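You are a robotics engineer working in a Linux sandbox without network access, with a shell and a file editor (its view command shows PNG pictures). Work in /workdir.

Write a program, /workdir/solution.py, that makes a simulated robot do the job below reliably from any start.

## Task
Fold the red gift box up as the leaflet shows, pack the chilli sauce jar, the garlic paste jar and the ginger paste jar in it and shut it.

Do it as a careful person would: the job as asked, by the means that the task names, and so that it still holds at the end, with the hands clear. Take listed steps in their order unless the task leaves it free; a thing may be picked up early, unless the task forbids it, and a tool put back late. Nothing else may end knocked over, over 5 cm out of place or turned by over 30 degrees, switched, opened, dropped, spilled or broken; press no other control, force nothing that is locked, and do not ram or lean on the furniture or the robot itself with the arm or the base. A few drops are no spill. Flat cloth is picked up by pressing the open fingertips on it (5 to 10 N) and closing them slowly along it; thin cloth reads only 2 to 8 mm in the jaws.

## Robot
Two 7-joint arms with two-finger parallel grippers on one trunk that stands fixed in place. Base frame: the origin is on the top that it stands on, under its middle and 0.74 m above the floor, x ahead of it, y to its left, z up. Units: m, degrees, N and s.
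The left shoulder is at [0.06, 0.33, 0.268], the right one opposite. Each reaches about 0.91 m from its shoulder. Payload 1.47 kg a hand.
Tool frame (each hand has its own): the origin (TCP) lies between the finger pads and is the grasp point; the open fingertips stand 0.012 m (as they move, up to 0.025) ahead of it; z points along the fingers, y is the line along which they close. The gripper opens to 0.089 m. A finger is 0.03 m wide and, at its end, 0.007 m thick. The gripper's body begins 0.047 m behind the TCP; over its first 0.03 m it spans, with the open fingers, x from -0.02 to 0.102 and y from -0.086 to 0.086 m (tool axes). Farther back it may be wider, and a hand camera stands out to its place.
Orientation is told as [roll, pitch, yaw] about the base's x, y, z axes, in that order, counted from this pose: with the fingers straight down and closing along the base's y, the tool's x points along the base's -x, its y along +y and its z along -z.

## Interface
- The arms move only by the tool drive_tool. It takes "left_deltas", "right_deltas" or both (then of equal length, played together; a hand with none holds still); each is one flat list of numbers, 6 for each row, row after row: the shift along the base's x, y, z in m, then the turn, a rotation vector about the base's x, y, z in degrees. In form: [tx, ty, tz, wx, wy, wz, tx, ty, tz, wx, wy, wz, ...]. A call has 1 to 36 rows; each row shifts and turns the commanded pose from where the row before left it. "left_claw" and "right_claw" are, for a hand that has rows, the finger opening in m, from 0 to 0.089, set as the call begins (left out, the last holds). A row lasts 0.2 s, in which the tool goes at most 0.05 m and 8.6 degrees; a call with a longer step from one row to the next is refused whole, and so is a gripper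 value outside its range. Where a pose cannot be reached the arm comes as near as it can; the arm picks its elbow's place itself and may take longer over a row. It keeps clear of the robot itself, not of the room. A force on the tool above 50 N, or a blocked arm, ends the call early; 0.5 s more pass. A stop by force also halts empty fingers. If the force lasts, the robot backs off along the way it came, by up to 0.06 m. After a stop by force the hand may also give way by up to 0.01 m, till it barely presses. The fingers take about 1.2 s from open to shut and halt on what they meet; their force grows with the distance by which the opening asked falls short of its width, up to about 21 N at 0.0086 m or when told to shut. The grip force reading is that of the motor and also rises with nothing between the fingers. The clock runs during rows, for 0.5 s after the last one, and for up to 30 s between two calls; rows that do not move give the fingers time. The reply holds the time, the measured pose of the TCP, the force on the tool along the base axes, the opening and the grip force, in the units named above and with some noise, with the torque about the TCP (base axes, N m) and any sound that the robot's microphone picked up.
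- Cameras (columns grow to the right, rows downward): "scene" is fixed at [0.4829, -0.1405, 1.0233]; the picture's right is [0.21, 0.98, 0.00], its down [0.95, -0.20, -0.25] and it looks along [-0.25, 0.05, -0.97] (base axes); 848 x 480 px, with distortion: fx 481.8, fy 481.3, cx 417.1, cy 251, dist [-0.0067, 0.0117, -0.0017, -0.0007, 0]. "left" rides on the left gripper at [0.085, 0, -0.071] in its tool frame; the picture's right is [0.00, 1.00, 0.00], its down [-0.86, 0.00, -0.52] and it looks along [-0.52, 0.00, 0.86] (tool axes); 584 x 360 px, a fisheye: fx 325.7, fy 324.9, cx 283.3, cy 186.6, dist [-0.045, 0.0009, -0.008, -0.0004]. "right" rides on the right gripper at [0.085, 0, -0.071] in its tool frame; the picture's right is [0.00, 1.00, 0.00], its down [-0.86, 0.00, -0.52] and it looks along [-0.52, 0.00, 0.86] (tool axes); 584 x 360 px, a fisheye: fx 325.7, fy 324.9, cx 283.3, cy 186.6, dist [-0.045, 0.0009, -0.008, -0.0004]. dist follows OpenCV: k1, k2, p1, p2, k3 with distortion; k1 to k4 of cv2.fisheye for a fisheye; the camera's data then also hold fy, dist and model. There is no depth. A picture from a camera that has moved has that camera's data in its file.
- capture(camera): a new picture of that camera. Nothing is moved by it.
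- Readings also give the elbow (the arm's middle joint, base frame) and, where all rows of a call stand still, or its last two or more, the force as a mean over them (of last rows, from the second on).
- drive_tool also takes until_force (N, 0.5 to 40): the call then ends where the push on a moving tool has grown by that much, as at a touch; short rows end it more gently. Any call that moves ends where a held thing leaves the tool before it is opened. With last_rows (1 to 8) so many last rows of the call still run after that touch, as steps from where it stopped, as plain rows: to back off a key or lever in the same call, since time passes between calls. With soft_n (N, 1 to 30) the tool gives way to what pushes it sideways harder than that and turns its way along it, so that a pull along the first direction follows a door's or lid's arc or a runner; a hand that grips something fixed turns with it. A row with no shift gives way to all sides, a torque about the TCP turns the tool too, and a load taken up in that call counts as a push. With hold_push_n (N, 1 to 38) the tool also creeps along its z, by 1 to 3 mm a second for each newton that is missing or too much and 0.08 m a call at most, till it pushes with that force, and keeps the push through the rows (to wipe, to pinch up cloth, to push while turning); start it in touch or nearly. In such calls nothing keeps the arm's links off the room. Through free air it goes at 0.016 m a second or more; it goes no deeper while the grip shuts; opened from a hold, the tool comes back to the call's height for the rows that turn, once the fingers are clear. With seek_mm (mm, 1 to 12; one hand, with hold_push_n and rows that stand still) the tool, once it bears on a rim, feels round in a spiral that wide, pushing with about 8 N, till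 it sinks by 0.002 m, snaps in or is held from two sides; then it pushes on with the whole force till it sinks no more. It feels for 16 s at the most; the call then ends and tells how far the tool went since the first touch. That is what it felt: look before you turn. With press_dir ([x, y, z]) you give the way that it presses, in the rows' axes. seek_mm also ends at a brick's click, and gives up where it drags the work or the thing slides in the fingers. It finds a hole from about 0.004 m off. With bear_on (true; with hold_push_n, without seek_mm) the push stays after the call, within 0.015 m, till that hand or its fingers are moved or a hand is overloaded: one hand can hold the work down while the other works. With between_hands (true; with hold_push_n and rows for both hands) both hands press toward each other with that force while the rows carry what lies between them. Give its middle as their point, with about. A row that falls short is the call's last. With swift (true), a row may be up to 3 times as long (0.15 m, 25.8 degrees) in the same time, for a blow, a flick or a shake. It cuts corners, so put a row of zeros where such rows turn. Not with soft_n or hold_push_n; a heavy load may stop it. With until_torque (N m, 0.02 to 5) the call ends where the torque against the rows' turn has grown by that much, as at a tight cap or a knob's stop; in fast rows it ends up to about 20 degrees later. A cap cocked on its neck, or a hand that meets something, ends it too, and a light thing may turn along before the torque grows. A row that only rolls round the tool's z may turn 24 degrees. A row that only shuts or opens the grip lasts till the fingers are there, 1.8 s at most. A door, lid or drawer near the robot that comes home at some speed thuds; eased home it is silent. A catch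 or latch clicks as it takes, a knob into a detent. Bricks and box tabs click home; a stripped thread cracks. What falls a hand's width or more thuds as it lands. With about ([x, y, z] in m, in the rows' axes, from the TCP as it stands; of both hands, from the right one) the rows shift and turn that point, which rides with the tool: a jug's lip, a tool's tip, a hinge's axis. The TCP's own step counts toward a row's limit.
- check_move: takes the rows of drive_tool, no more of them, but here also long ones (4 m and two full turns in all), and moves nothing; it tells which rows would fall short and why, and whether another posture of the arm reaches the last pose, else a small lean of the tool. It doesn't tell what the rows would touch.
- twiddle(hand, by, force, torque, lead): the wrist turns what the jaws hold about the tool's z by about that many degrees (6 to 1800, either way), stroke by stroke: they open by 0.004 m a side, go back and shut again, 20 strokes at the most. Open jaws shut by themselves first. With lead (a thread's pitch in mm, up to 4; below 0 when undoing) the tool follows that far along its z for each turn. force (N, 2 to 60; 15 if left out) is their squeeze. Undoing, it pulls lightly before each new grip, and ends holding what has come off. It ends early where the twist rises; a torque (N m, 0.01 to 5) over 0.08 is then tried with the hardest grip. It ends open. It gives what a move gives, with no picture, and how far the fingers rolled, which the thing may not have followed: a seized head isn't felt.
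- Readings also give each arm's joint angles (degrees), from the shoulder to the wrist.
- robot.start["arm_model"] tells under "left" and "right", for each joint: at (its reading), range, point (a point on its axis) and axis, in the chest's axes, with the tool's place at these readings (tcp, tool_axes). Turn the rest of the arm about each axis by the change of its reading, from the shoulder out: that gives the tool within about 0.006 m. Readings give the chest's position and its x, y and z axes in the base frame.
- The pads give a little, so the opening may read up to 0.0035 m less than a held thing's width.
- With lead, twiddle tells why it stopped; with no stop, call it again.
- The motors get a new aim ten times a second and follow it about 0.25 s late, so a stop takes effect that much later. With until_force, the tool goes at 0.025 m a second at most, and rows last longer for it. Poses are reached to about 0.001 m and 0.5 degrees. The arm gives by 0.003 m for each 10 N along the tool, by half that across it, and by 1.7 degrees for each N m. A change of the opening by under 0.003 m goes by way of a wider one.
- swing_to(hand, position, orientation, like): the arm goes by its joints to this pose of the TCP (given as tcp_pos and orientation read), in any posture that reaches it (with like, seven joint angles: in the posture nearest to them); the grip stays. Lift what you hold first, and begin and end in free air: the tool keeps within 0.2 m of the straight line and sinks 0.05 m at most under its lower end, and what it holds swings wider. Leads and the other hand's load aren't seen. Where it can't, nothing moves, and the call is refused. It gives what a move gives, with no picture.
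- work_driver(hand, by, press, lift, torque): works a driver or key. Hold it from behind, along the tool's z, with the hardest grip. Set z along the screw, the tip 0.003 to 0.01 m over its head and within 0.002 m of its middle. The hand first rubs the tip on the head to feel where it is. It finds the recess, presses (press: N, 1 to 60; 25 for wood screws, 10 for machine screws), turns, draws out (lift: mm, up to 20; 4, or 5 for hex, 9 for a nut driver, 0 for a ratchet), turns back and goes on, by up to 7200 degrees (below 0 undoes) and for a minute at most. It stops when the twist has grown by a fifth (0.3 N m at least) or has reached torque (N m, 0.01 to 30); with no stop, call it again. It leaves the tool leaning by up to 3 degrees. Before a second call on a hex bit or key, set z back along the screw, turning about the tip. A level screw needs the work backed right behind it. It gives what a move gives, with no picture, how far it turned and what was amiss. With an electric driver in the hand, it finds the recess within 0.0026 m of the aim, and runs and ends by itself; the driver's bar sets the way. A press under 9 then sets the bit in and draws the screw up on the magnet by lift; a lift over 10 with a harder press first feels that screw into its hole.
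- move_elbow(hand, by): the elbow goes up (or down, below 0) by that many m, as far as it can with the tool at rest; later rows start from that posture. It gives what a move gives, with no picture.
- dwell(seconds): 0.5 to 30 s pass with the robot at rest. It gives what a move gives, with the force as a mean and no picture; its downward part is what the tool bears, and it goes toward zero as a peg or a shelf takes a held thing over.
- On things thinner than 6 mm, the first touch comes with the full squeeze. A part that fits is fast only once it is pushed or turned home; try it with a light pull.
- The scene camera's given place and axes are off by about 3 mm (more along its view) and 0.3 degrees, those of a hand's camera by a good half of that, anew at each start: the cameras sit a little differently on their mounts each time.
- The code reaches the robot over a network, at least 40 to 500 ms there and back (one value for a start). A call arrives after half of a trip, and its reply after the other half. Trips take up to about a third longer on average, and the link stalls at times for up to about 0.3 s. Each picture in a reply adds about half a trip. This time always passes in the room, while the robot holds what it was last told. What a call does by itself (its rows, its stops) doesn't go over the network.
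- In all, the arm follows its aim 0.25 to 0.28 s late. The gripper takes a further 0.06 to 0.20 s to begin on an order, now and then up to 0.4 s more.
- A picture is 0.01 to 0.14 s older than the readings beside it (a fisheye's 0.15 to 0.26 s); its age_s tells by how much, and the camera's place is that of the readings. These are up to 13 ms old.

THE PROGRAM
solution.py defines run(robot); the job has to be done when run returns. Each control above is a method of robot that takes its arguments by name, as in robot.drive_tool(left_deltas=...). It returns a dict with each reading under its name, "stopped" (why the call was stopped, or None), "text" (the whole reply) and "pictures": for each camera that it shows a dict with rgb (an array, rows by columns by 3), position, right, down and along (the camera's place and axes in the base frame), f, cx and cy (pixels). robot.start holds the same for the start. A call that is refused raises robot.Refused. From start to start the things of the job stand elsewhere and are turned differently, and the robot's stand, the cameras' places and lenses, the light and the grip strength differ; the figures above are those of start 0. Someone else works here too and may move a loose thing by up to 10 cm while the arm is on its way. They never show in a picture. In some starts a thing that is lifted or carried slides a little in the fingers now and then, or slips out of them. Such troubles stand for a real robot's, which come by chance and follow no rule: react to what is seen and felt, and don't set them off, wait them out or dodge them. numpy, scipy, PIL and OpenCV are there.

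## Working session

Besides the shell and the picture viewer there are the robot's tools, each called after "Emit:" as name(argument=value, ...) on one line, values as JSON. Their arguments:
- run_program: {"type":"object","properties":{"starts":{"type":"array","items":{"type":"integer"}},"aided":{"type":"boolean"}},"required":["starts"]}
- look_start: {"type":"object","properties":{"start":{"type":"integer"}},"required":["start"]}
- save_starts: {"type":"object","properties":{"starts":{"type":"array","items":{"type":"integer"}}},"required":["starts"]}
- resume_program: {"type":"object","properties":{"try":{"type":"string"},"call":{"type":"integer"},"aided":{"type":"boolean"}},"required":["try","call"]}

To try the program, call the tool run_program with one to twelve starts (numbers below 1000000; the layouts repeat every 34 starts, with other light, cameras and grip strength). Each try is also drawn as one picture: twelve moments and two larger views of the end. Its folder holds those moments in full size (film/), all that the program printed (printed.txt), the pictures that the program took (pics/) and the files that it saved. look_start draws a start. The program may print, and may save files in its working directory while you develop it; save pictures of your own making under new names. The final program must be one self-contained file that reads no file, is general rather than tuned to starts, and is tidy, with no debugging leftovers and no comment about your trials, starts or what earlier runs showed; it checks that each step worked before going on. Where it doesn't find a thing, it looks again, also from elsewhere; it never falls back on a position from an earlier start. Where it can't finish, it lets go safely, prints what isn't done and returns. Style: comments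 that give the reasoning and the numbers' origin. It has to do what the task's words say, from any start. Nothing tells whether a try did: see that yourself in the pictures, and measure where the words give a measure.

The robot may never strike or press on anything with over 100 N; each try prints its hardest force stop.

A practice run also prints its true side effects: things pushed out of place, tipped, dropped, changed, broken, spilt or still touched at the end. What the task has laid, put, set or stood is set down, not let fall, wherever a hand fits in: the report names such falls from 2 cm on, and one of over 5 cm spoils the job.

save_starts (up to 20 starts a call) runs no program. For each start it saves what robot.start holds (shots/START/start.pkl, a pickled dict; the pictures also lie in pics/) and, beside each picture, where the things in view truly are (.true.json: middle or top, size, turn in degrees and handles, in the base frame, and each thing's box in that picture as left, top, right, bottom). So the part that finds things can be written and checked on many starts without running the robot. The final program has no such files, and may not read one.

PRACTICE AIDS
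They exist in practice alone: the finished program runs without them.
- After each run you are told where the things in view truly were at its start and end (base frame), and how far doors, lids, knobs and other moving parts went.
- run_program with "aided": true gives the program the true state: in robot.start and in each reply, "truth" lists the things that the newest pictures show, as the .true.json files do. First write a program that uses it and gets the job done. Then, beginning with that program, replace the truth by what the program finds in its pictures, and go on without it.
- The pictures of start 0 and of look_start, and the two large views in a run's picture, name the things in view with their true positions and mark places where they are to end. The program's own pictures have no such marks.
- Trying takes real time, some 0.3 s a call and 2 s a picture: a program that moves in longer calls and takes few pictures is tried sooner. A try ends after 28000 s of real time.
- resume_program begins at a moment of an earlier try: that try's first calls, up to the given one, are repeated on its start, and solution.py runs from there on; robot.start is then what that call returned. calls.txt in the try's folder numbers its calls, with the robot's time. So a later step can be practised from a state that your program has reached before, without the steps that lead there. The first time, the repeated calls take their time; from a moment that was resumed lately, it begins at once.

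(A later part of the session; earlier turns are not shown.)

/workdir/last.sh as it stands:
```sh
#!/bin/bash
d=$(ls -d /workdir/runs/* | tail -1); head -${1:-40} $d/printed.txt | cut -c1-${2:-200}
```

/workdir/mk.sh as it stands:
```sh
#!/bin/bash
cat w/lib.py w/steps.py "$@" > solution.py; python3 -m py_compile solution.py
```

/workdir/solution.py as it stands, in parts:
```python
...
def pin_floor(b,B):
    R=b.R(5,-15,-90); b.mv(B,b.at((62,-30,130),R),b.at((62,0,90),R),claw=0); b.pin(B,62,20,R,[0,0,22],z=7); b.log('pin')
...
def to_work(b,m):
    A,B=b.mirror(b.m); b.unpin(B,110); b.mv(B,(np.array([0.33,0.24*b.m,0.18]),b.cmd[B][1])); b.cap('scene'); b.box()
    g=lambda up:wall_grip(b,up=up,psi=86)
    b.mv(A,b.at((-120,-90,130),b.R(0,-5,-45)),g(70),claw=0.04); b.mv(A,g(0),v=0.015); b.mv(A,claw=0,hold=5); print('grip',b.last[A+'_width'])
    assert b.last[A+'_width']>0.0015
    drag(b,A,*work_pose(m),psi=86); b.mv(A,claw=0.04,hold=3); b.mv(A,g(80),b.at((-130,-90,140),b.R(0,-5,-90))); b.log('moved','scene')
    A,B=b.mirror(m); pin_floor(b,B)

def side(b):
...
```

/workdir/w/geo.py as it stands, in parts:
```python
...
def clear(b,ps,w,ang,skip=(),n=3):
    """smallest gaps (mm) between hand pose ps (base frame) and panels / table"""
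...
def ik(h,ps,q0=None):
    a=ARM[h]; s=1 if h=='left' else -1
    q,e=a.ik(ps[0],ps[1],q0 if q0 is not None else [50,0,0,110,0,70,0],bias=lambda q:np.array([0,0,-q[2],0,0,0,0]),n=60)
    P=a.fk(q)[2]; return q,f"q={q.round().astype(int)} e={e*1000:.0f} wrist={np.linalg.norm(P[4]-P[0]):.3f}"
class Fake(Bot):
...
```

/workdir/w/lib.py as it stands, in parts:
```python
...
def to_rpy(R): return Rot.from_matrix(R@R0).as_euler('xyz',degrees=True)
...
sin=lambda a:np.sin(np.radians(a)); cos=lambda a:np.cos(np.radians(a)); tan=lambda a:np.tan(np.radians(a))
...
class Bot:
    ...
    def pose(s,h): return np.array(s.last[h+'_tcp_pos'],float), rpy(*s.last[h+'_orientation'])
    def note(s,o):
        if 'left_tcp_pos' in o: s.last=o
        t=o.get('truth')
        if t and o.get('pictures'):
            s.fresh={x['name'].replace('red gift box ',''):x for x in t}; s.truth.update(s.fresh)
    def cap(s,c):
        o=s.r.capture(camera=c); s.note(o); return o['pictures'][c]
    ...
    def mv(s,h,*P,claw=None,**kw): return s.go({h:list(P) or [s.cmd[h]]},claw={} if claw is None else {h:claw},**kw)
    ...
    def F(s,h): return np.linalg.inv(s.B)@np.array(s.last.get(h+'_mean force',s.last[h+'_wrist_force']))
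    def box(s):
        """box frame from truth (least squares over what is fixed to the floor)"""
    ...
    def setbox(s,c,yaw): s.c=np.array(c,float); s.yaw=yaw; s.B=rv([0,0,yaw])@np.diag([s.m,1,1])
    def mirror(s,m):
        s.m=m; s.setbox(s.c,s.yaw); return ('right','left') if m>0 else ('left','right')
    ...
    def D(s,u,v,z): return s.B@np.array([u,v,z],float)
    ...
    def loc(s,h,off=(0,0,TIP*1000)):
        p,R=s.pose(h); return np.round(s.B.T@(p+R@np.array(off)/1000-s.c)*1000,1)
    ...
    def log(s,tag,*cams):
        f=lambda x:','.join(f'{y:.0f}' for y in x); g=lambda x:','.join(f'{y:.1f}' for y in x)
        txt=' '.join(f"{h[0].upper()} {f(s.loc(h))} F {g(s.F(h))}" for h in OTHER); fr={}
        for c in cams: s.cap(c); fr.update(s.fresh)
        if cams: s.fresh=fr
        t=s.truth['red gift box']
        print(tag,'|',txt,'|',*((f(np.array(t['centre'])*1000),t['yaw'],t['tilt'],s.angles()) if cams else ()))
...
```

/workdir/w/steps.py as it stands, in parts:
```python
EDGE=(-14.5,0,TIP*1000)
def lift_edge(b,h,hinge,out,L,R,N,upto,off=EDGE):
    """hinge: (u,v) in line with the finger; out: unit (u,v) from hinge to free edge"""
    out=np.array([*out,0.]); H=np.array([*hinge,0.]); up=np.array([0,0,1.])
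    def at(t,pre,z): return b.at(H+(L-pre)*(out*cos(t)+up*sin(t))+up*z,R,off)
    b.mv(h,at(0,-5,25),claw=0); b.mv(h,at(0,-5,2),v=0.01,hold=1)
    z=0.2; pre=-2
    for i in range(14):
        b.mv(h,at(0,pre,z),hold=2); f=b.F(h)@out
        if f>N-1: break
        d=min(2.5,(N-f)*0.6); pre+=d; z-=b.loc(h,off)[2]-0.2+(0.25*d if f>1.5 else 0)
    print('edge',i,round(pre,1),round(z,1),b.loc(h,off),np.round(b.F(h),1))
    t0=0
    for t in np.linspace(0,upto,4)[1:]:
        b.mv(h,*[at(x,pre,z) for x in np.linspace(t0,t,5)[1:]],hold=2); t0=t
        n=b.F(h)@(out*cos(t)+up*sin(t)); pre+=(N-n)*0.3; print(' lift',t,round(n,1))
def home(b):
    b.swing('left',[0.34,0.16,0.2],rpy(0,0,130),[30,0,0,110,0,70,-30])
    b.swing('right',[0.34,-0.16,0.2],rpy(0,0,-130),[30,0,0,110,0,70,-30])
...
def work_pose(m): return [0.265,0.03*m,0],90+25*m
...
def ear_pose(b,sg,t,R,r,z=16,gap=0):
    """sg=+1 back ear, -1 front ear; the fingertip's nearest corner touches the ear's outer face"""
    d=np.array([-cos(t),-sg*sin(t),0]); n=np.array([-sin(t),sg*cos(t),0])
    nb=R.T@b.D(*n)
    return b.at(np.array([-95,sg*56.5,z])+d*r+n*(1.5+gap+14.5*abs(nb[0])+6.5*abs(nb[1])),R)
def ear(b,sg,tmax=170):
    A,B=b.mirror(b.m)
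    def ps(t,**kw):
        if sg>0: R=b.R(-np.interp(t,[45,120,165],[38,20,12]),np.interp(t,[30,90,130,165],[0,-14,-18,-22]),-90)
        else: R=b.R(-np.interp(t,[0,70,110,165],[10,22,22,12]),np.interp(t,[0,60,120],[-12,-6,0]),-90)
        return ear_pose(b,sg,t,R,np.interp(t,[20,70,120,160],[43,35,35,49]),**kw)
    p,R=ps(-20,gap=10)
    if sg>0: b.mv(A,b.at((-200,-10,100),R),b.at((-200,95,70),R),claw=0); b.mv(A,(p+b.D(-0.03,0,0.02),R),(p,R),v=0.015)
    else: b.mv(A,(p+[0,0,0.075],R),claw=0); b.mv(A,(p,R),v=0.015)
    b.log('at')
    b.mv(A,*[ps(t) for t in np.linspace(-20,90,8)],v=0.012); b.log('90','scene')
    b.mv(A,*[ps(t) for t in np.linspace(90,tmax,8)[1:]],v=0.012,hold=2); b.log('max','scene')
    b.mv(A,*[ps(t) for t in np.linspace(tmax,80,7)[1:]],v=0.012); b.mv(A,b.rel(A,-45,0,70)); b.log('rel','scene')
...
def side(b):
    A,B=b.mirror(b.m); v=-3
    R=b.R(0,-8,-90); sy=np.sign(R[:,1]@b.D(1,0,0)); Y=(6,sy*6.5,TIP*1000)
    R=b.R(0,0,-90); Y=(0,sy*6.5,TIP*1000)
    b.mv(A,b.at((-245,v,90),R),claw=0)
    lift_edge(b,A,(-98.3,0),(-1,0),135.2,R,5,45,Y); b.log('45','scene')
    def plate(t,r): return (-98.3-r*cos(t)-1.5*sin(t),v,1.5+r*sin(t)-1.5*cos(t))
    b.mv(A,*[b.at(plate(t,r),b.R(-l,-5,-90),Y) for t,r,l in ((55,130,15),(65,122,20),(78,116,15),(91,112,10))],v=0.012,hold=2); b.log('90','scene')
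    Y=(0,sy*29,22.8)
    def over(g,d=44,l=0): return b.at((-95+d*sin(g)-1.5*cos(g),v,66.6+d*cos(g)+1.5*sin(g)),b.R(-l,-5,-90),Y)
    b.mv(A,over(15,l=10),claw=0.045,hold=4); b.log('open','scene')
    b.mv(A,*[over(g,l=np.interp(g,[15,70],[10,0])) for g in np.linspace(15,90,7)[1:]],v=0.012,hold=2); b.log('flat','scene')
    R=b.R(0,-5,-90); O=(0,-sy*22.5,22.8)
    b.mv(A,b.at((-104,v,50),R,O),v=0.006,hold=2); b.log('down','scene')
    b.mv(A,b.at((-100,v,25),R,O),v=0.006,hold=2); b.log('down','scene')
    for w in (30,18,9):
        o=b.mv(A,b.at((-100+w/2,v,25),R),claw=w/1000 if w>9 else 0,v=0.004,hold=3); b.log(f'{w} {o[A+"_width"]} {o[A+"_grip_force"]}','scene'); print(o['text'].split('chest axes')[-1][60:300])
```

Emit:
resume_program(try="runs/030_start7", call=100, aided=true)

```text
start 7: the program ran to its end; ended at 369 s after 92 calls; force stops 0; side effects: gift is still touched; gift left front ear is still touched; picture: runs/031_start7/film.png
truly, at the start (base frame, m): red gift box middle [0.271, 0.104, 0.002], turned 108.0 degrees; chilli sauce jar middle [0.332, 0.442, 0.02], turned 41.0 degrees; red gift box inside top [0.267, 0.103, 0.003], turned 108.0 degrees; garlic paste jar middle [0.227, 0.437, 0.02], turned 171.0 degrees; ginger paste jar middle [0.085, -0.189, 0.02], turned -48.0 degrees; red gift box left front ear middle [0.392, 0.018, 0.002], turned to -0.0 degrees (shut 90.0, open 0.0); red gift box left wall top middle [0.323, -0.054, 0.002], turned to 0.0 degrees (shut 90.0, open 0.0); red gift box left outer wall middle [0.312, -0.02, 0.002], turned to -0.0 degrees (shut 90.0, open 0.0); red gift box left inner wall middle [0.335, -0.088, 0.002], turned to 0.0 degrees (shut 90.0, open 0.0); red gift box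 front wall middle [0.355, 0.132, 0.002], turned to 0.0 degrees (shut 90.0, open 0.0); red gift box left back ear middle [0.226, -0.037, 0.002], turned to 0.0 degrees (shut 90.0, open 0.0); red gift box right inner wall middle [0.207, 0.296, 0.002], turned to 0.0 degrees (shut 90.0, open 0.0); red gift box right front ear middle [0.316, 0.246, 0.002], turned to -0.0 degrees (shut 90.0, open 0.0); red gift box right wall top middle [0.218, 0.263, 0.002], turned to 0.0 degrees (shut 90.0, open 0.0); red gift box back wall middle [0.186, 0.076, 0.002], turned to -0.0 degrees (shut 90.0, open 0.0); red gift box right outer wall middle [0.23, 0.228, 0.002], turned to -0.0 degrees (shut 90.0, open 0.0)
truly, at the end (base frame, m): red gift box middle [0.264, 0.029, 0.002], turned 114.0 degrees; chilli sauce jar middle [0.332, 0.442, 0.02], turned 41.0 degrees; red gift box inside top [0.26, 0.028, 0.003], turned 114.0 degrees; garlic paste jar middle [0.227, 0.437, 0.02], turned 171.0 degrees; ginger paste jar middle [0.085, -0.189, 0.02], turned -48.0 degrees; red gift box left front ear middle [0.336, -0.043, 0.036], turned to 89.3 degrees (shut 90.0, open 0.0); red gift box right back ear middle [0.189, 0.101, 0.037], turned to 89.0 degrees (shut 90.0, open 0.0); red gift box left back ear middle [0.267, -0.075, 0.037], turned to 86.2 degrees (shut 90.0, open 0.0); red gift box left outer wall middle [0.317, -0.09, 0.002], turned to 0.6 degrees (shut 90.0, open 0.0); red gift box right front ear middle [0.258, 0.132, 0.036], turned to 88.5 degrees (shut 90.0, open 0.0); red gift box right outer wall middle [0.21, 0.149, 0.002], turned to 0.1 degrees (shut 90.0, open 0.0); red gift box back wall middle [0.205, 0.003, 0.033], turned to 77.3 degrees (shut 90.0, open 0.0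); red gift box left wall top middle [0.331, -0.123, 0.002], turned to -0.6 degrees (shut 90.0, open 0.0); red gift box front wall middle [0.32, 0.054, 0.033], turned to 80.5 degrees (shut 90.0, open 0.0); red gift box right wall top middle [0.196, 0.182, 0.002], turned to 0.1 degrees (shut 90.0, open 0.0); red gift box left inner wall middle [0.346, -0.155, 0.002], turned to -0.7 degrees (shut 90.0, open 0.0)
truly, parts that move: red gift box left front ear turns from 90 (shut) to 0 (open) degrees: -0 at the start, -40.3 to 171.1 on the way, 89.3 at the end; red gift box left wall top turns from 90 (shut) to 0 (open) degrees: 0 at the start, -0.7 to 7.4 on the way, -0.6 at the end; red gift box left outer wall turns from 90 (shut) to 0 (open) degrees: -0 at the start, -0.1 to 6.6 on the way, 0.6 at the end; red gift box left inner wall turns from 90 (shut) to 0 (open) degrees: 0 at the start, -0.7 to 7 on the way, -0.7 at the end; red gift box front wall turns from 90 (shut) to 0 (open) degrees: 0 at the start, -6.3 to 150.4 on the way, 80.5 at the end; red gift box left back ear turns from 90 (shut) to 0 (open) degrees: 0 at the start, -28.7 to 161.7 on the way, 86.2 at the end; red gift box right inner wall turns from 90 (shut) to 0 (open) degrees: 0 at the start, 0 to 0.1 on the way, 0.1 at the end; red gift box right front ear turns from 90 (shut) to 0 (open) degrees: -0 at the start, -40.3 to 164.8 on the way, 88.5 at the end
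9,0.1,0.2 R 60,18,6 F 1.7,2.1,23.2 | 265,-29,2 65.0 0 BW=77 FW=79 LBE=-12 LFE=-19 RBE=89 RFE=89
grip 0.0027
moved | L -131,-89,140 F 0.0,0.0,-0.5 R 266,57,156 F -0.3,0.9,0.5 | 265,30,2 115.0 0 FW=85 LBE=-12 RBE=89 RFE=89 RLW=1
press 5 [ 2.1 -0.1 20.9]
pin | L 62,20,6 F 2.1,-0.1,20.9 R -266,57,156 F -0.2,0.1,0.3 |
at | L 63,20,6 F 3.5,0.8,21.7 R -127,95,16 F -6.1,-0.5,-0.8 |
90 | L 63,21,6 F 3.6,0.9,22.0 R -104,19,15 F -1.3,0.2,-1.1 | 263,30,2 114.0 0 BW=86 FW=85 LBE=90 LFE=-19 LLW=1 RBE=89 RFE=89
max | L 63,21,6 F 3.2,0.7,21.7 R -48,31,16 F -0.4,-0.1,0.3 | 263,30,2 114.0 0 BW=78 FW=85 LBE=162 LFE=-19 LID=1 RBE=89 RFE=89
rel | L 63,20,6 F 2.2,0.3,22.1 R -159,24,83 F -0.5,0.9,1.0 | 263,30,2 114.0 0 BW=77 FW=85 LBE=87 RBE=89 RFE=89
at | L 63,20,6 F 3.4,0.4,21.3 R -127,-98,16 F 1.3,0.5,0.5 |
90 | L 63,20,6 F 2.3,0.2,22.5 R -104,-21,14 F -1.6,-0.8,0.6 | 264,30,2 114.0 0 BW=77 FW=87 LBE=87 LFE=92 RBE=89 RFE=89
max | L 63,20,6 F 2.8,0.9,21.5 R -50,-32,14 F -0.5,-0.1,-0.0 | 264,30,2 114.0 0 BW=77 FW=81 LBE=87 LFE=171 RBE=89 RFE=89 RLW=1
rel | L 62,20,6 F 2.5,1.5,21.3 R -158,-25,86 F 0.0,0.3,0.9 | 264,30,2 114.0 0 BW=77 FW=80 LFE=92 RBE=89 RFE=89 RLW=1
edge 1 0.1 -0.3 [-235.7   -1.5    0.1] [-5.2  0.9  5.4]
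 lift 15.0 3.4
 lift 30.0 0.1
 lift 45.0 -0.2
45 | L 62,20,6 F 2.9,0.7,21.1 R -199,-0,92 F 0.2,-0.0,-0.0 | 264,30,2 114.0 0 BW=77 FW=80 LIW=-1 LWT=-1 LID=1 RBE=89 RFE=88 RLW=1
90 | L 62,20,6 F 2.4,0.9,21.4 R -106,-4,111 F 0.1,0.0,0.2 | 264,30,2 114.0 0 BW=77 FW=80 LBE=87 LFE=92 RBE=89 RFE=88 RLW=1
open | L 62,20,6 F 2.8,0.9,21.3 R -115,-3,102 F -0.1,-0.0,-0.3 | 264,30,2 114.0 0 BW=77 FW=80 LBE=87 LFE=92 LOW=1 RBE=89 RFE=88 RLW=1
flat | L 62,20,6 F 2.6,0.7,21.3 R -80,-3,67 F -0.1,-0.3,0.0 | 264,30,2 114.0 0 BW=77 FW=80 LBE=87 LFE=92 LOW=1 RBE=89 RFE=88 RLW=1
down | L 62,20,6 F 2.5,0.6,21.4 R -82,-4,48 F 0.0,-0.2,-0.1 | 264,29,2 114.0 0 BW=77 FW=80 LBE=87 LFE=92 LOW=1 LWT=-1 RBE=89 RFE=88
down | L 62,20,6 F 2.4,0.6,21.2 R -78,-5,22 F 0.0,-0.0,-0.1 | 264,29,2 114.0 0 BW=77 FW=80 LBE=87 LFE=92 LOW=1 LWT=-1 RBE=89 RFE=88 RLW=1
30 0.03 0.2 | L 62,20,6 F 2.3,0.6,21.2 R -85,-4,24 F -0.2,0.2,0.1 | 264,29,2 114.0 0 BW=77 FW=80 LBE=87 LFE=92 LOW=1 LWT=-1 RBE=89 RFE=88
, 1.0]]
18 0.018 0.1 | L 62,20,6 F 2.3,0.5,20.7 R -91,-4,24 F 0.0,-0.2,0.1 | 264,29,2 114.0 0 BW=77 FW=80 LBE=86 LFE=92 LOW=1 LWT=-1 RBE=89 RFE=88
, 1.0]]
9 0.0028 17.1 | L 62,20,6 F 2.3,0.4,21.2 R -96,-4,24 F 0.1,-1.9,0.0 | 264,29,2 114.0 0 BW=77 FW=80 LBE=86 LFE=89 LIW=-1 LOW=1 LWT=-1 RBE=89 RFE=88
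, 1.0]]
```

```bash
cd /workdir; ./last.sh 22
```

```text
press 9 [ 1.6  1.5 22.7]
pin | L -131,-91,138 F -0.1,-0.0,0.3 R 60,18,6 F 1.6,1.5,22.7 |
at | L -125,99,15 F -0.4,1.0,0.2 R 60,18,6 F 1.7,1.7,23.3 |
90 | L -103,24,17 F -0.7,-0.1,1.2 R 60,18,6 F 1.3,1.5,22.9 | 265,-29,2 65.0 0 BW=86 FW=85 LBE=-12 LFE=-19 RBE=92 RFE=-19 RLW=1
max | L -50,33,16 F -0.4,-0.5,0.2 R 60,18,6 F 1.4,1.6,22.9 | 265,-29,2 65.0 0 BW=77 FW=85 LBE=-12 LFE=-19 LID=1 RBE=165 RFE=-19 RLW=1
rel | L -156,25,86 F 0.4,0.3,-0.3 R 60,18,6 F 2.5,1.1,23.1 | 265,-29,2 65.0 0 BW=77 FW=85 LBE=-12 LFE=-19 RBE=89 RLW=1
at | L -126,-94,15 F 0.2,0.6,0.1 R 60,18,6 F 2.1,1.0,23.5 |
90 | L -102,-20,17 F -1.1,-0.7,0.4 R 60,18,6 F 1.7,0.8,22.9 | 265,-29,2 65.0 0 BW=77 FW=87 LBE=-12 LFE=-19 RBE=89 RFE=96
max | L -50,-30,17 F -0.2,0.4,0.0 R 60,18,6 F 1.3,1.2,22.4 | 265,-29,2 65.0 0 BW=77 FW=79 LBE=-12 LFE=-19 RBE=89 RFE=165
rel | L -155,-21,87 F 0.9,0.1,0.2 R 60,18,6 F 1.7,2.1,23.2 | 265,-29,2 65.0 0 BW=77 FW=79 LBE=-12 LFE=-19 RBE=89 RFE=89
grip 0.0027
moved | L -131,-89,140 F 0.0,0.0,-0.5 R 266,57,156 F -0.3,0.9,0.5 | 265,30,2 115.0 0 FW=85 LBE=-12 RBE=89 RFE=89 RLW=1
press 5 [ 2.1 -0.1 20.9]
pin | L 62,20,6 F 2.1,-0.1,20.9 R -266,57,156 F -0.2,0.1,0.3 |
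at | L 63,20,6 F 3.5,0.8,21.7 R -127,95,16 F -6.1,-0.5,-0.8 |
90 | L 63,21,6 F 3.6,0.9,22.0 R -104,19,15 F -1.3,0.2,-1.1 | 263,30,2 114.0 0 BW=86 FW=85 LBE=90 LFE=-19 LLW=1 RBE=89 RFE=89
max | L 63,21,6 F 3.2,0.7,21.7 R -48,31,16 F -0.4,-0.1,0.3 | 263,30,2 114.0 0 BW=78 FW=85 LBE=162 LFE=-19 LID=1 RBE=89 RFE=89
rel | L 63,20,6 F 2.2,0.3,22.1 R -159,24,83 F -0.5,0.9,1.0 | 263,30,2 114.0 0 BW=77 FW=85 LBE=87 RBE=89 RFE=89
at | L 63,20,6 F 3.4,0.4,21.3 R -127,-98,16 F 1.3,0.5,0.5 |
90 | L 63,20,6 F 2.3,0.2,22.5 R -104,-21,14 F -1.6,-0.8,0.6 | 264,30,2 114.0 0 BW=77 FW=87 LBE=87 LFE=92 RBE=89 RFE=89
max | L 63,20,6 F 2.8,0.9,21.5 R -50,-32,14 F -0.5,-0.1,-0.0 | 264,30,2 114.0 0 BW=77 FW=81 LBE=87 LFE=171 RBE=89 RFE=89 RLW=1
rel | L 62,20,6 F 2.5,1.5,21.3 R -158,-25,86 F 0.0,0.3,0.9 | 264,30,2 114.0 0 BW=77 FW=80 LFE=92 RBE=89 RFE=89 RLW=1
```

```bash
cd /workdir; python3 - <<'E'
s=open('/workdir/w/steps.py').read()
a=s.index('def ear(b'); c=s.index("    b.log('at')")
s=s[:a]+'''def ear_at(b,sg,t,**kw):
    if sg>0: R=b.R(-np.interp(t,[45,120,165],[42,22,12]),np.interp(t,[30,90,130,165],[0,-14,-18,-22]),-90)
    else: R=b.R(-np.interp(t,[0,70,110,165],[10,22,22,12]),np.interp(t,[0,60,120],[-12,-6,0]),-90)
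    return ear_pose(b,sg,t,R,np.interp(t,[20,70,120,160],[43,37,35,49]),z=14,**kw)
def ear(b,sg,tmax=173):
    A,B=b.mirror(b.m)
    ps=lambda t:ear_at(b,sg,t)
    p,R=ps(0); p=p+b.D(0,sg*0.033,0)
    if sg>0: b.mv(A,b.at((-200,-10,100),R),b.at((-200,100,70),R),claw=0); b.mv(A,(p+b.D(-0.03,0,0.02),R),(p,R),v=0.015)
    else: b.mv(A,(p+[0,0,0.075],R),claw=0); b.mv(A,(p,R),v=0.015)
'''+s[c:]
s=s.replace("np.linspace(-20,90,8)],v=0.012); b.log('90','scene')","np.linspace(0,90,7)],v=0.012)")
a=s.index('def lift_edge'); c=s.index('def home')
s=s[:a]+'''def lift_edge(b,h,hinge,out,L,R,N,upto,off=EDGE,extra=0):
    """hinge: (u,v) in line with the finger; out: unit (u,v) from hinge to free edge"""
    out=np.array([*out,0.]); H=np.array([*hinge,0.]); up=np.array([0,0,1.])
    def at(t,pre,z): return b.at(H+(L-pre)*(out*cos(t)+up*sin(t))+up*z,R,off)
    b.mv(h,at(0,-9,25),claw=0); b.mv(h,at(0,-9,3),v=0.01,hold=2)
    z=3; pre=-9; f=0
    for i in range(14):
        d=min(3 if i else 4,(N-f)*0.6); pre+=d; z-=b.loc(h,off)[2]-0.7+(0.25*d if f>1.5 else 0)
        if b.F(h)[2]>2: z+=0.4*b.F(h)[2]
        b.mv(h,at(0,pre,z),hold=2); f=b.F(h)@out
        if f>N-1 and b.F(h)[2]<2: break
    print('edge',i,round(pre,1),round(z,1),b.loc(h,off),np.round(b.F(h),1))
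    t0=0
    for t in np.linspace(0,upto,4)[1:]:
        b.mv(h,*[at(x,pre+extra*min(1,x/15),z) for x in np.linspace(t0,t,5)[1:]],hold=2); t0=t
        n=b.F(h)@(out*cos(t)+up*sin(t)); pre+=0 if extra else (N-n)*0.3; b.log(f' lift {t} {n:.1f}',*(['scene'] if extra else []))
'''+s[c:]
s=s.replace("135.2,R,5,45,Y); b.log('45','scene')","135.2,R,5,45,Y,extra=4); assert b.F(A)[0]<-0.7")
open('/workdir/w/steps.py','w').write(s)
E
cat > /tmp/a.py <<'E'
import sys; sys.path.insert(0,'/workdir/w')
from geo import *
exec(open('/workdir/w/steps.py').read())
c,y=work_pose(-1); b=Fake(c[:2],y)
for t in (0,20,30,45,70,90,110,130,150,170):
    ps=ear_at(b,1,t); print(t,clear(b,ps,0,dict(FW=87,BW=87,BEA=t,FEA=-20),skip=('floor',)),ik('left',ps)[1])
E
python3 /tmp/a.py; grep -n "" runs/031_start7/calls.txt | sed -n '1,3p;160,195p' | cut -d: -f2 | tr '\n' ';'
```

```text
0 BEA/fing+:-3 OA/tip-:7 WA/body0:10 q=[ 18   0   0 162  65  47 -64] e=0 wrist=0.234
20 BEA/fing+:-1 OA/tip-:7 table/tip-:10 q=[ 18   2   0 159  64  48 -64] e=0 wrist=0.249
30 BEA/fing+:0 OA/tip-:7 table/tip-:10 q=[ 18   3   0 157  64  48 -63] e=0 wrist=0.256
45 BEA/fing+:0 OA/tip-:6 WA/body0:8 q=[ 19   6   0 154  61  49 -60] e=0 wrist=0.274
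70 BEA/fing+:-1 OA/tip-:6 table/tip-:9 q=[ 26   7   0 149  53  46 -46] e=0 wrist=0.296
90 BEA/fing+:-1 OA/tip-:6 WA/block:7 q=[ 31   8   0 145  45  46 -34] e=0 wrist=0.315
110 BEA/fing+:-1 OA/tip-:5 FEA/cam:6 q=[ 35   9   0 143  38  46 -24] e=0 wrist=0.325
130 BEA/fing+:0 FEA/cam:8 table/tip-:8 q=[ 39  10   0 141  32  47 -15] e=0 wrist=0.339
150 BEA/fing+:1 table/tip-:8 FEA/cam:17 q=[ 43  12   0 137  27  49  -6] e=0 wrist=0.355
170 BEA/tip+:1 FW/cam:7 table/tip-:7 q=[ 46  13   0 136  24  50   0] e=0 wrist=0.360
1 0.2 s capture;2 4.3 s swing_to;3 7.8 s swing_to;160 320.5 s drive_tool;161 324.4 s drive_tool;162 324.7 s capture;163 327.7 s drive_tool;164 328.0 s capture;165 330.8 s drive_tool;166 332.2 s drive_tool;167 332.6 s capture;168 334.4 s drive_tool;169 335.8 s drive_tool;170 337.5 s drive_tool;171 338.9 s drive_tool;172 340.4 s drive_tool;173 342.5 s drive_tool;174 344.6 s drive_tool;175 346.6 s drive_tool;176 346.9 s capture;177 350.6 s drive_tool;178 350.9 s capture;179 353.0 s drive_tool;180 353.3 s capture;181 355.9 s drive_tool;182 356.3 s capture;183 358.5 s drive_tool;184 358.8 s capture;185 361.2 s drive_tool;186 361.6 s capture;187 363.7 s drive_tool;188 364.0 s capture;189 366.1 s drive_tool;190 366.5 s capture;191 368.5 s drive_tool;192 368.9 s capture;
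```

```bash
cd /workdir; cat >> w/lib.py <<'E'
    def mark(s,name):
        o=s.r.dwell(seconds=0.5); s.note(o)
        with open('marks.txt','a') as f: f.write(json.dumps([name,o['time_s'],s.m,list(s.c),float(s.yaw),{h:[list(p),R.tolist()] for h,(p,R) in s.cmd.items()},{k:v for k,v in s.truth.items()}])+'\n')
    def restore(s):
        _,_,s.m,c,yaw,cmd,s.truth=RESUME; s.setbox(c,yaw); s.cmd={h:(np.array(p),np.array(R)) for h,(p,R) in cmd.items()}; return s.mirror(s.m)
E
cat > res.py <<'E'
#!/usr/bin/env python3
# res.py mark exp.py [run] : build solution.py that resumes at the newest such mark
import sys,glob,json,os
for d in sorted(glob.glob('/workdir/runs/'+(sys.argv[3] if len(sys.argv)>3 else '')+'*'),reverse=True):
    f=glob.glob(d+'/**/marks.txt',recursive=True)
    M=[m for m in map(json.loads,open(f[0])) if m[0]==sys.argv[1]] if f else []
    if M: break
m=M[-1]; calls=[l.split() for l in open(d+'/calls.txt')]
c=min((c for c in calls if c[3]=='dwell'),key=lambda c:abs(float(c[1])-m[1]))
os.system('cd /workdir; ./mk.sh '+sys.argv[2]); open('/workdir/solution.py','a').write('\nRESUME='+repr(m)+'\n')
print('try',d[9:],'call',c[0],c[1],m[1])
E
chmod +x res.py
cat > w/e12.py <<'E'
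def run(robot):
    b=Bot(robot); b.m=-1; b.cap('scene'); b.box(); A,B=b.mirror(-1)
    pin_floor(b,B); ear(b,1); ear(b,-1)
    to_work(b,-b.m); ear(b,1); ear(b,-1); b.box(); b.mark('ears'); side(b)
E
./mk.sh w/e12.py
```

```text
(no output)
```

Emit:
resume_program(try="runs/030_start7", call=100, aided=true)

```text
start 7: the program crashed; ended at 363 s after 86 calls; force stops 0; side effects: gift is still touched; picture: runs/032_start7/film.png
truly, at the start (base frame, m): red gift box middle [0.271, 0.104, 0.002], turned 108.0 degrees; chilli sauce jar middle [0.332, 0.442, 0.02], turned 41.0 degrees; red gift box inside top [0.267, 0.103, 0.003], turned 108.0 degrees; garlic paste jar middle [0.227, 0.437, 0.02], turned 171.0 degrees; ginger paste jar middle [0.085, -0.189, 0.02], turned -48.0 degrees; red gift box left front ear middle [0.392, 0.018, 0.002], turned to -0.0 degrees (shut 90.0, open 0.0); red gift box left wall top middle [0.323, -0.054, 0.002], turned to 0.0 degrees (shut 90.0, open 0.0); red gift box left outer wall middle [0.312, -0.02, 0.002], turned to -0.0 degrees (shut 90.0, open 0.0); red gift box left inner wall middle [0.335, -0.088, 0.002], turned to 0.0 degrees (shut 90.0, open 0.0); red gift box front wall middle [0.355, 0.132, 0.002], turned to 0.0 degrees (shut 90.0, open 0.0); red gift box left back ear middle [0.226, -0.037, 0.002], turned to 0.0 degrees (shut 90.0, open 0.0); red gift box right inner wall middle [0.207, 0.296, 0.002], turned to 0.0 degrees (shut 90.0, open 0.0); red gift box right front ear middle [0.316, 0.246, 0.002], turned to -0.0 degrees (shut 90.0, open 0.0); red gift box right wall top middle [0.218, 0.263, 0.002], turned to 0.0 degrees (shut 90.0, open 0.0); red gift box back wall middle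 [0.186, 0.076, 0.002], turned to -0.0 degrees (shut 90.0, open 0.0); red gift box right outer wall middle [0.23, 0.228, 0.002], turned to -0.0 degrees (shut 90.0, open 0.0)
truly, at the end (base frame, m): red gift box middle [0.264, 0.03, 0.002], turned 115.0 degrees; chilli sauce jar middle [0.332, 0.442, 0.02], turned 41.0 degrees; red gift box inside top [0.26, 0.028, 0.003], turned 115.0 degrees; garlic paste jar middle [0.227, 0.437, 0.02], turned 171.0 degrees; ginger paste jar middle [0.085, -0.189, 0.02], turned -48.0 degrees; red gift box right back ear middle [0.188, 0.099, 0.038], turned to 90.8 degrees (shut 90.0, open 0.0); red gift box right front ear middle [0.26, 0.132, 0.038], turned to 91.2 degrees (shut 90.0, open 0.0); red gift box right outer wall middle [0.208, 0.148, 0.002], turned to 0.1 degrees (shut 90.0, open 0.0); red gift box back wall middle [0.206, 0.002, 0.033], turned to 77.0 degrees (shut 90.0, open 0.0); red gift box front wall middle [0.323, 0.057, 0.033], turned to 74.9 degrees (shut 90.0, open 0.0); red gift box left inner wall middle [0.35, -0.153, 0.002], turned to 0.0 degrees (shut 90.0, open 0.0); red gift box right wall top middle [0.193, 0.181, 0.002], turned to 0.1 degrees (shut 90.0, open 0.0); red gift box left wall top middle [0.335, -0.121, 0.002], turned to -0.0 degrees (shut 90.0, open 0.0); red gift box left lid wing middle [0.237, -0.106, 0.119], turned to 0.4 degrees (shut 90.0, open 0.0); red gift box left outer wall middle [0.32, -0.089, 0.002], turned to 0.0 degrees (shut 90.0, open 0.0); red gift box left back ear middle [0.269, -0.073, 0.038], turned to 90.0 degrees (shut 90.0, open 0.0)
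truly, parts that move: red gift box left front ear turns from 90 (shut) to 0 (open) degrees: -0 at the start, -18.7 to 172 on the way, 93.2 at the end; red gift box left wall top turns from 90 (shut) to 0 (open) degrees: 0 at the start, -0.1 to 0 on the way, -0 at the end; red gift box left outer wall turns from 90 (shut) to 0 (open) degrees: -0 at the start, -0 to 0.1 on the way, 0 at the end; red gift box left inner wall turns from 90 (shut) to 0 (open) degrees: 0 at the start, 0 to 0 on the way, 0 at the end; red gift box front wall turns from 90 (shut) to 0 (open) degrees: 0 at the start, 0 to 86.3 on the way, 74.9 at the end; red gift box left back ear turns from 90 (shut) to 0 (open) degrees: 0 at the start, -12.1 to 166.6 on the way, 90 at the end; red gift box right inner wall turns from 90 (shut) to 0 (open) degrees: 0 at the start, 0 to 0.1 on the way, 0.1 at the end; red gift box right front ear turns from 90 (shut) to 0 (open) degrees: -0 at the start, -18.7 to 169.1 on the way, 91.2 at the end
.6,21.8 |
max | L -48,35,13 F -0.3,-0.5,0.1 R 60,18,6 F -0.1,0.5,21.9 | 265,-29,2 65.0 0 BW=78 FW=85 LBE=-12 LFE=-19 LID=1 RBE=169 RFE=-19 RLW=1
rel | L -156,23,84 F 0.4,0.3,-0.3 R 60,18,6 F -0.2,-0.4,21.4 | 265,-29,2 65.0 0 BW=78 FW=85 LBE=-12 LFE=-19 RBE=91 RLW=1
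at | L -138,-103,13 F 0.0,0.3,-0.1 R 60,18,6 F -0.8,-0.4,21.7 |
max | L -49,-33,15 F 0.2,0.7,-0.3 R 60,18,6 F -0.0,0.1,21.6 | 265,-29,2 65.0 0 BW=78 FW=79 LBE=-12 LFE=-19 RBE=91 RFE=169
rel | L -155,-20,85 F 1.0,-0.4,0.4 R 60,18,6 F 0.0,0.1,21.6 | 265,-29,2 65.0 0 BW=78 FW=79 LBE=-12 LFE=-19 RBE=91 RFE=91
grip 0.0026
moved | L -131,-88,140 F -0.1,-0.5,-0.1 R 266,56,156 F -0.9,0.9,0.4 | 264,30,2 115.0 0 FW=85 LBE=-12 RBE=91 RFE=91 RLW=1
press 4 [ 1.5  0.1 21. ]
pin | L 62,21,6 F 1.5,0.1,21.0 R -266,56,156 F -0.1,0.3,-0.1 |
at | L 62,21,6 F 2.5,0.3,20.8 R -137,104,12 F -0.0,-0.5,-0.1 |
max | L 62,21,6 F 1.9,0.0,21.1 R -49,34,12 F -0.1,-0.6,-0.4 | 264,30,2 115.0 0 BW=77 FW=85 LBE=166 LFE=-19 LID=1 RBE=91 RFE=91
rel | L 62,21,6 F 1.4,-0.0,20.9 R -158,18,84 F -0.0,-0.1,-0.6 | 264,30,2 115.0 0 BW=77 FW=85 LBE=90 RBE=91 RFE=91
at | L 62,21,6 F 2.5,-0.5,21.2 R -139,-106,14 F -0.4,0.6,-0.6 |
max | L 62,21,6 F 1.8,0.2,20.9 R -48,-36,14 F -0.5,1.3,1.0 | 264,30,2 115.0 0 BW=77 FW=75 LBE=90 LFE=172 RBE=91 RFE=91 RLW=1
rel | L 62,21,6 F 1.3,0.3,21.6 R -154,-24,82 F -0.2,-0.0,0.0 | 264,30,2 115.0 0 BW=77 FW=75 LBE=90 LFE=93 RBE=91 RFE=91
edge 13 12.8 0.0 [-220.4   -3.9    2.8] [-3.3 -0.7  6. ]
 lift 15.0 0.1 | L 62,20,6 F 1.6,0.2,20.8 R -218,-2,29 F -0.0,0.1,0.1 | 264,30,2 115.0 0 BW=77 FW=75 LID=1 RBE=91 RFE=91 RLW=1
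 lift 30.0 0.0 | L 62,20,6 F 1.6,0.2,20.5 R -206,-2,58 F 0.1,0.3,0.2 | 264,30,2 115.0 0 BW=77 FW=75 LBE=90 RBE=91 RFE=91 RLW=1
 lift 45.0 -0.2 | L 62,20,6 F 1.8,0.1,20.8 R -187,-0,83 F 0.3,0.2,0.1 | 264,30,2 115.0 0 BW=77 FW=75 LBE=90 RBE=91 RFE=91
Traceback (most recent call last):
  File "solution.py", line 245, in run
    to_work(b,-b.m); ear(b,1); ear(b,-1); b.box(); b.mark('ears'); side(b)
                                                                   ~~~~^^^
  File "solution.py", line 230, in side
    lift_edge(b,A,(-98.3,0),(-1,0),135.2,R,5,45,Y,extra=4); assert b.F(A)[0]<-0.7
                                                                   ^^^^^^^^^^^^^^
AssertionError
```

```bash
cd /workdir; cat > w/e13.py <<'E'
def run(robot):
    b=Bot(robot); A,B=b.restore()
    for cam,off in ((-90,None),(0,(14.5,0,TIP*1000))):
        R=b.R(0,0,cam)
        if off is None: off=(0,np.sign(R[:,1]@b.D(1,0,0))*6.5,TIP*1000)
        b.mv(A,b.at((-245,0,90),R,off),claw=0); b.mv(A,b.at((-243,0,3),R,off),v=0.015,hold=2); z=3
        for s in (243,241,239,237.5,236,234.5,233,231.5,230,228.5):
            z-=b.loc(A,off)[2]-0.6
            b.mv(A,b.at((-s,0,z),R,off),hold=2); print(cam,s,round(z,1),b.loc(A,off),np.round(b.F(A),1),np.round(to_rpy(b.pose(A)[1])-to_rpy(R),1))
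        b.log('x','scene'); b.mv(A,b.at((-245,0,z),R,off),b.at((-245,0,90),R,off))
E
./res.py ears w/e13.py
```

```text
try runs/032_start7 call 163 330.0 330.0
```

Emit:
resume_program(try="runs/032_start7", call=163, aided=true)

```text
start 7: the program ran to its end; ended at 373 s after 28 calls; force stops 0; side effects: gift is still touched; picture: runs/033_start7/film.png
truly, at the start (base frame, m): red gift box middle [0.271, 0.104, 0.002], turned 108.0 degrees; chilli sauce jar middle [0.332, 0.442, 0.02], turned 41.0 degrees; red gift box inside top [0.267, 0.103, 0.003], turned 108.0 degrees; garlic paste jar middle [0.227, 0.437, 0.02], turned 171.0 degrees; ginger paste jar middle [0.085, -0.189, 0.02], turned -48.0 degrees; red gift box left front ear middle [0.392, 0.018, 0.002], turned to -0.0 degrees (shut 90.0, open 0.0); red gift box left wall top middle [0.323, -0.054, 0.002], turned to 0.0 degrees (shut 90.0, open 0.0); red gift box left outer wall middle [0.312, -0.02, 0.002], turned to -0.0 degrees (shut 90.0, open 0.0); red gift box left inner wall middle [0.335, -0.088, 0.002], turned to 0.0 degrees (shut 90.0, open 0.0); red gift box front wall middle [0.355, 0.132, 0.002], turned to 0.0 degrees (shut 90.0, open 0.0); red gift box left back ear middle [0.226, -0.037, 0.002], turned to 0.0 degrees (shut 90.0, open 0.0); red gift box right inner wall middle [0.207, 0.296, 0.002], turned to 0.0 degrees (shut 90.0, open 0.0); red gift box right front ear middle [0.316, 0.246, 0.002], turned to -0.0 degrees (shut 90.0, open 0.0); red gift box right wall top middle [0.218, 0.263, 0.002], turned to 0.0 degrees (shut 90.0, open 0.0); red gift box back wall middle [0.186, 0.076, 0.002], turned to -0.0 degrees (shut 90.0, open 0.0);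 red gift box right outer wall middle [0.23, 0.228, 0.002], turned to -0.0 degrees (shut 90.0, open 0.0)
truly, at the end (base frame, m): red gift box middle [0.264, 0.031, 0.002], turned 116.0 degrees; chilli sauce jar middle [0.332, 0.442, 0.02], turned 41.0 degrees; red gift box inside top [0.261, 0.029, 0.003], turned 116.0 degrees; garlic paste jar middle [0.227, 0.437, 0.02], turned 171.0 degrees; ginger paste jar middle [0.085, -0.189, 0.02], turned -48.0 degrees; red gift box right back ear middle [0.188, 0.099, 0.038], turned to 90.7 degrees (shut 90.0, open 0.0); red gift box right front ear middle [0.258, 0.132, 0.037], turned to 91.3 degrees (shut 90.0, open 0.0); red gift box right outer wall middle [0.208, 0.149, 0.002], turned to 0.1 degrees (shut 90.0, open 0.0); red gift box back wall middle [0.206, 0.003, 0.033], turned to 76.5 degrees (shut 90.0, open 0.0); red gift box front wall middle [0.321, 0.058, 0.033], turned to 77.9 degrees (shut 90.0, open 0.0); red gift box right wall top middle [0.192, 0.181, 0.002], turned to 0.1 degrees (shut 90.0, open 0.0); red gift box right lid wing middle [0.141, 0.095, 0.119], turned to 1.2 degrees (shut 90.0, open 0.0); red gift box left inner wall middle [0.352, -0.151, 0.003], turned to 0.6 degrees (shut 90.0, open 0.0); red gift box lid middle [0.188, -0.006, 0.118], turned to 0.6 degrees (shut 90.0, open 0.0); red gift box right inner wall middle [0.177, 0.213, 0.002], turned to 0.1 degrees (shut 90.0, open 0.0); red gift box left wall top middle [0.336, -0.12, 0.002], turned to 0.6 degrees (shut 90.0, open 0.0)
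truly, parts that move: red gift box left front ear turns from 90 (shut) to 0 (open) degrees: -0 at the start, -18.7 to 172 on the way, 93.2 at the end; red gift box left wall top turns from 90 (shut) to 0 (open) degrees: 0 at the start, -0.1 to 0.6 on the way, 0.6 at the end; red gift box left outer wall turns from 90 (shut) to 0 (open) degrees: -0 at the start, -0 to 0.4 on the way, 0.3 at the end; red gift box left inner wall turns from 90 (shut) to 0 (open) degrees: 0 at the start, 0 to 0.6 on the way, 0.6 at the end; red gift box front wall turns from 90 (shut) to 0 (open) degrees: 0 at the start, 0 to 85.8 on the way, 77.9 at the end; red gift box left back ear turns from 90 (shut) to 0 (open) degrees: 0 at the start, -12.1 to 167.4 on the way, 90.2 at the end; red gift box right inner wall turns from 90 (shut) to 0 (open) degrees: 0 at the start, 0 to 0.1 on the way, 0.1 at the end; red gift box right front ear turns from 90 (shut) to 0 (open) degrees: -0 at the start, -18.7 to 169.2 on the way, 91.3 at the end
-90 243 0.7 [-241.8   -1.3   -0. ] [0.  0.2 0.6] [ 0.2  0.  -0.3]
-90 241 1.3 [-239.6   -0.9    0.1] [ 0.3 -0.  -0.1] [ 0.2  0.  -0.2]
-90 239 1.8 [-237.2   -1.7    1.4] [ 0.2 -0.   0.1] [ 0.2  0.  -0.3]
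-90 237.5 1.0 [-236.4   -1.7    0.2] [-0.1  0.3  0.1] [ 0.2  0.  -0.3]
-90 236 1.4 [-234.1   -1.4    0.2] [-0.2  0.2  0.2] [ 0.2  0.  -0.3]
-90 234.5 1.8 [-233.4   -2.2    0.3] [-1.1  0.4 -0. ] [ 0.3  0.  -0.2]
-90 233 2.1 [-232.9   -2.1    1.9] [-4.7 -0.1  0. ] [ 0.4  0.  -0.3]
-90 231.5 0.8 [-232.5   -2.2    0.3] [-6.9  1.4  0.4] [ 0.5 -0.1 -0.4]
-90 230 1.1 [-232.2   -2.3    0.4] [-9.3 -0.   0.2] [ 0.6  0.  -0.6]
-90 228.5 1.3 [-231.2   -3.     1.3] [-12.4   0.6   0.2] [ 0.7  0.  -0.7]
x | L 62,20,6 F 3.2,-0.1,22.1 R -238,-3,1 F -12.4,0.6,0.2 | 264,31,2 116.0 0 BW=76 FW=78 LIW=1 LID=1 RBE=91 RFE=91 RLW=1
0 243 2.9 [-242.2   -3.2    0.9] [ 0.2  0.2 -0.3] [ 0.2  0.  -0.2]
0 241 2.6 [-240.4   -2.8    1.5] [ 0.1 -0.2 -0.1] [ 0.2  0.  -0.2]
0 239 1.7 [-238.5   -2.5    0.6] [0.  0.2 0. ] [ 0.2  0.  -0.2]
0 237.5 1.7 [-237.4   -2.4    0.6] [ 0.  -0.1 -0.6] [ 0.2  0.  -0.2]
0 236 1.7 [-235.2   -1.8    0.7] [-0.   0.3 -0.2] [ 0.2  0.  -0.2]
0 234.5 1.6 [-234.2   -3.3   -0.1] [-0.3  0.1  1. ] [ 0.2  0.  -0.2]
0 233 2.3 [-233.2   -3.     0.2] [-0.7  0.2  0.7] [ 0.2  0.  -0.2]
0 231.5 2.7 [-233.1   -3.1    1. ] [-2.7 -0.3  0.1] [ 0.2 -0.1 -0.3]
0 230 2.3 [-233.2   -3.4    0.5] [-7.   1.3  0.3] [ 0.1 -0.3 -0.5]
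0 228.5 2.4 [-233.    -3.7    1. ] [-11.9   0.7  -0. ] [ 0.1 -0.5 -0.7]
x | L 62,20,6 F 3.2,0.2,21.7 R -248,-4,1 F -11.9,0.7,-0.0 | 264,31,2 116.0 0 BW=76 FW=78 LIW=1 LWT=1 LID=1 RBE=91 RFE=91 RLW=1
```

```bash
cd /workdir; python3 - <<'E'
s=open('/workdir/w/steps.py').read()
a=s.index("    b.mv(h,at(0,-9,25)"); c=s.index("    print('edge'")
s=s[:a]+'''    b.mv(h,at(0,-10,25),claw=0); b.mv(h,at(0,-10,2),v=0.01,hold=2)
    z=np.clip(2-b.loc(h,off)[2],-2,2); pre=-10; f=0
    for i in range(14):
        d=min(4 if pre<-3 else 2.5,max(0.8,(N-f)*0.5)); pre+=d
        b.mv(h,at(0,pre,z),hold=2); F=b.F(h); f=F@out-0.5*max(F[2],0); got=b.loc(h,off)[2]
        if f>N-1 and got<1.3: break
        if got>0.6: z-=0.7*got
        elif F[2]>2.5: z+=0.2*F[2]
'''+s[c:]
s=s.replace("135.2,R,5,45,Y,extra=4)","135.2,R,6,45,Y,extra=3)")
open('/workdir/w/steps.py','w').write(s)
E
cat > w/e13.py <<'E'
def run(robot):
    b=Bot(robot); A,B=b.restore(); side(b)
E
./res.py ears w/e13.py
```

```text
try runs/032_start7 call 163 330.0 330.0
```

Emit:
resume_program(try="runs/032_start7", call=163, aided=true)

```text
start 7: the program crashed; ended at 349 s after 14 calls; force stops 0; side effects: gift is still touched; picture: runs/034_start7/film.png
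truly, at the start (base frame, m): red gift box middle [0.271, 0.104, 0.002], turned 108.0 degrees; chilli sauce jar middle [0.332, 0.442, 0.02], turned 41.0 degrees; red gift box inside top [0.267, 0.103, 0.003], turned 108.0 degrees; garlic paste jar middle [0.227, 0.437, 0.02], turned 171.0 degrees; ginger paste jar middle [0.085, -0.189, 0.02], turned -48.0 degrees; red gift box left front ear middle [0.392, 0.018, 0.002], turned to -0.0 degrees (shut 90.0, open 0.0); red gift box left wall top middle [0.323, -0.054, 0.002], turned to 0.0 degrees (shut 90.0, open 0.0); red gift box left outer wall middle [0.312, -0.02, 0.002], turned to -0.0 degrees (shut 90.0, open 0.0); red gift box left inner wall middle [0.335, -0.088, 0.002], turned to 0.0 degrees (shut 90.0, open 0.0); red gift box front wall middle [0.355, 0.132, 0.002], turned to 0.0 degrees (shut 90.0, open 0.0); red gift box left back ear middle [0.226, -0.037, 0.002], turned to 0.0 degrees (shut 90.0, open 0.0); red gift box right inner wall middle [0.207, 0.296, 0.002], turned to 0.0 degrees (shut 90.0, open 0.0); red gift box right front ear middle [0.316, 0.246, 0.002], turned to -0.0 degrees (shut 90.0, open 0.0); red gift box right wall top middle [0.218, 0.263, 0.002], turned to 0.0 degrees (shut 90.0, open 0.0); red gift box back wall middle [0.186, 0.076, 0.002], turned to -0.0 degrees (shut 90.0, open 0.0); red gift box right outer wall middle [0.23, 0.228, 0.002], turned to -0.0 degrees (shut 90.0, open 0.0)
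truly, at the end (base frame, m): red gift box middle [0.264, 0.03, 0.002], turned 115.0 degrees; chilli sauce jar middle [0.332, 0.442, 0.02], turned 41.0 degrees; red gift box inside top [0.261, 0.028, 0.003], turned 115.0 degrees; garlic paste jar middle [0.227, 0.437, 0.02], turned 171.0 degrees; ginger paste jar middle [0.085, -0.189, 0.02], turned -48.0 degrees; red gift box right back ear middle [0.188, 0.098, 0.038], turned to 90.7 degrees (shut 90.0, open 0.0); red gift box right front ear middle [0.259, 0.132, 0.037], turned to 91.3 degrees (shut 90.0, open 0.0); red gift box right outer wall middle [0.208, 0.148, 0.002], turned to 0.1 degrees (shut 90.0, open 0.0); red gift box back wall middle [0.206, 0.002, 0.033], turned to 76.5 degrees (shut 90.0, open 0.0); red gift box front wall middle [0.321, 0.057, 0.033], turned to 77.9 degrees (shut 90.0, open 0.0); red gift box right wall top middle [0.193, 0.181, 0.002], turned to 0.1 degrees (shut 90.0, open 0.0); red gift box left inner wall middle [0.351, -0.153, 0.002], turned to -1.1 degrees (shut 90.0, open 0.0); red gift box left wall top middle [0.336, -0.121, 0.003], turned to -1.2 degrees (shut 90.0, open 0.0); red gift box left lid wing middle [0.236, -0.106, 0.118], turned to 0.4 degrees (shut 90.0, open 0.0); red gift box right lid wing middle [0.141, 0.094, 0.119], turned to 1.3 degrees (shut 90.0, open 0.0); red gift box lid middle [0.189, -0.006, 0.118], turned to 0.6 degrees (shut 90.0, open 0.0)
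truly, parts that move: red gift box left front ear turns from 90 (shut) to 0 (open) degrees: -0 at the start, -0 to 93.2 on the way, 93.2 at the end; red gift box left wall top turns from 90 (shut) to 0 (open) degrees: 0 at the start, -1.2 to 11.4 on the way, -1.2 at the end; red gift box left outer wall turns from 90 (shut) to 0 (open) degrees: -0 at the start, -0 to 4 on the way, 1.2 at the end; red gift box left inner wall turns from 90 (shut) to 0 (open) degrees: 0 at the start, -1.1 to 11.2 on the way, -1.1 at the end; red gift box front wall turns from 90 (shut) to 0 (open) degrees: 0 at the start, 0 to 77.9 on the way, 77.9 at the end; red gift box left back ear turns from 90 (shut) to 0 (open) degrees: 0 at the start, 0 to 90.2 on the way, 90.2 at the end; red gift box right inner wall turns from 90 (shut) to 0 (open) degrees: 0 at the start, 0 to 0.1 on the way, 0.1 at the end; red gift box right front ear turns from 90 (shut) to 0 (open) degrees: -0 at the start, -0 to 91.3 on the way, 91.3 at the end
edge 4 2.0 1.0 [-232.9   -1.5    0.1] [-6.9 -0.4 -0.6]
 lift 15.0 5.3 | L 62,20,6 F 2.0,0.0,20.9 R -232,-2,35 F -5.0,-0.8,1.7 | 264,30,2 115.0 0 BW=76 FW=78 LIW=11 LOW=4 LWT=11 LID=1 RBE=91 RFE=91 RLW=1
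 lift 30.0 0.3 | L 62,20,6 F 2.0,-0.1,20.8 R -217,-2,65 F -0.1,0.2,0.3 | 264,30,2 115.0 0 BW=76 FW=78 LIW=-1 LOW=1 LWT=-1 LID=1 RBE=91 RFE=91 RLW=1
 lift 45.0 0.1 | L 62,20,6 F 1.9,0.1,20.7 R -196,-2,93 F 0.1,0.1,0.2 | 264,30,2 115.0 0 BW=76 FW=78 LIW=-1 LWT=-1 LID=1 RBE=91 RFE=91 RLW=1
Traceback (most recent call last):
  File "solution.py", line 244, in run
    b=Bot(robot); A,B=b.restore(); side(b)
                                   ~~~~^^^
  File "solution.py", line 231, in side
    lift_edge(b,A,(-98.3,0),(-1,0),135.2,R,6,45,Y,extra=3); assert b.F(A)[0]<-0.7
                                                                   ^^^^^^^^^^^^^^
AssertionError
```

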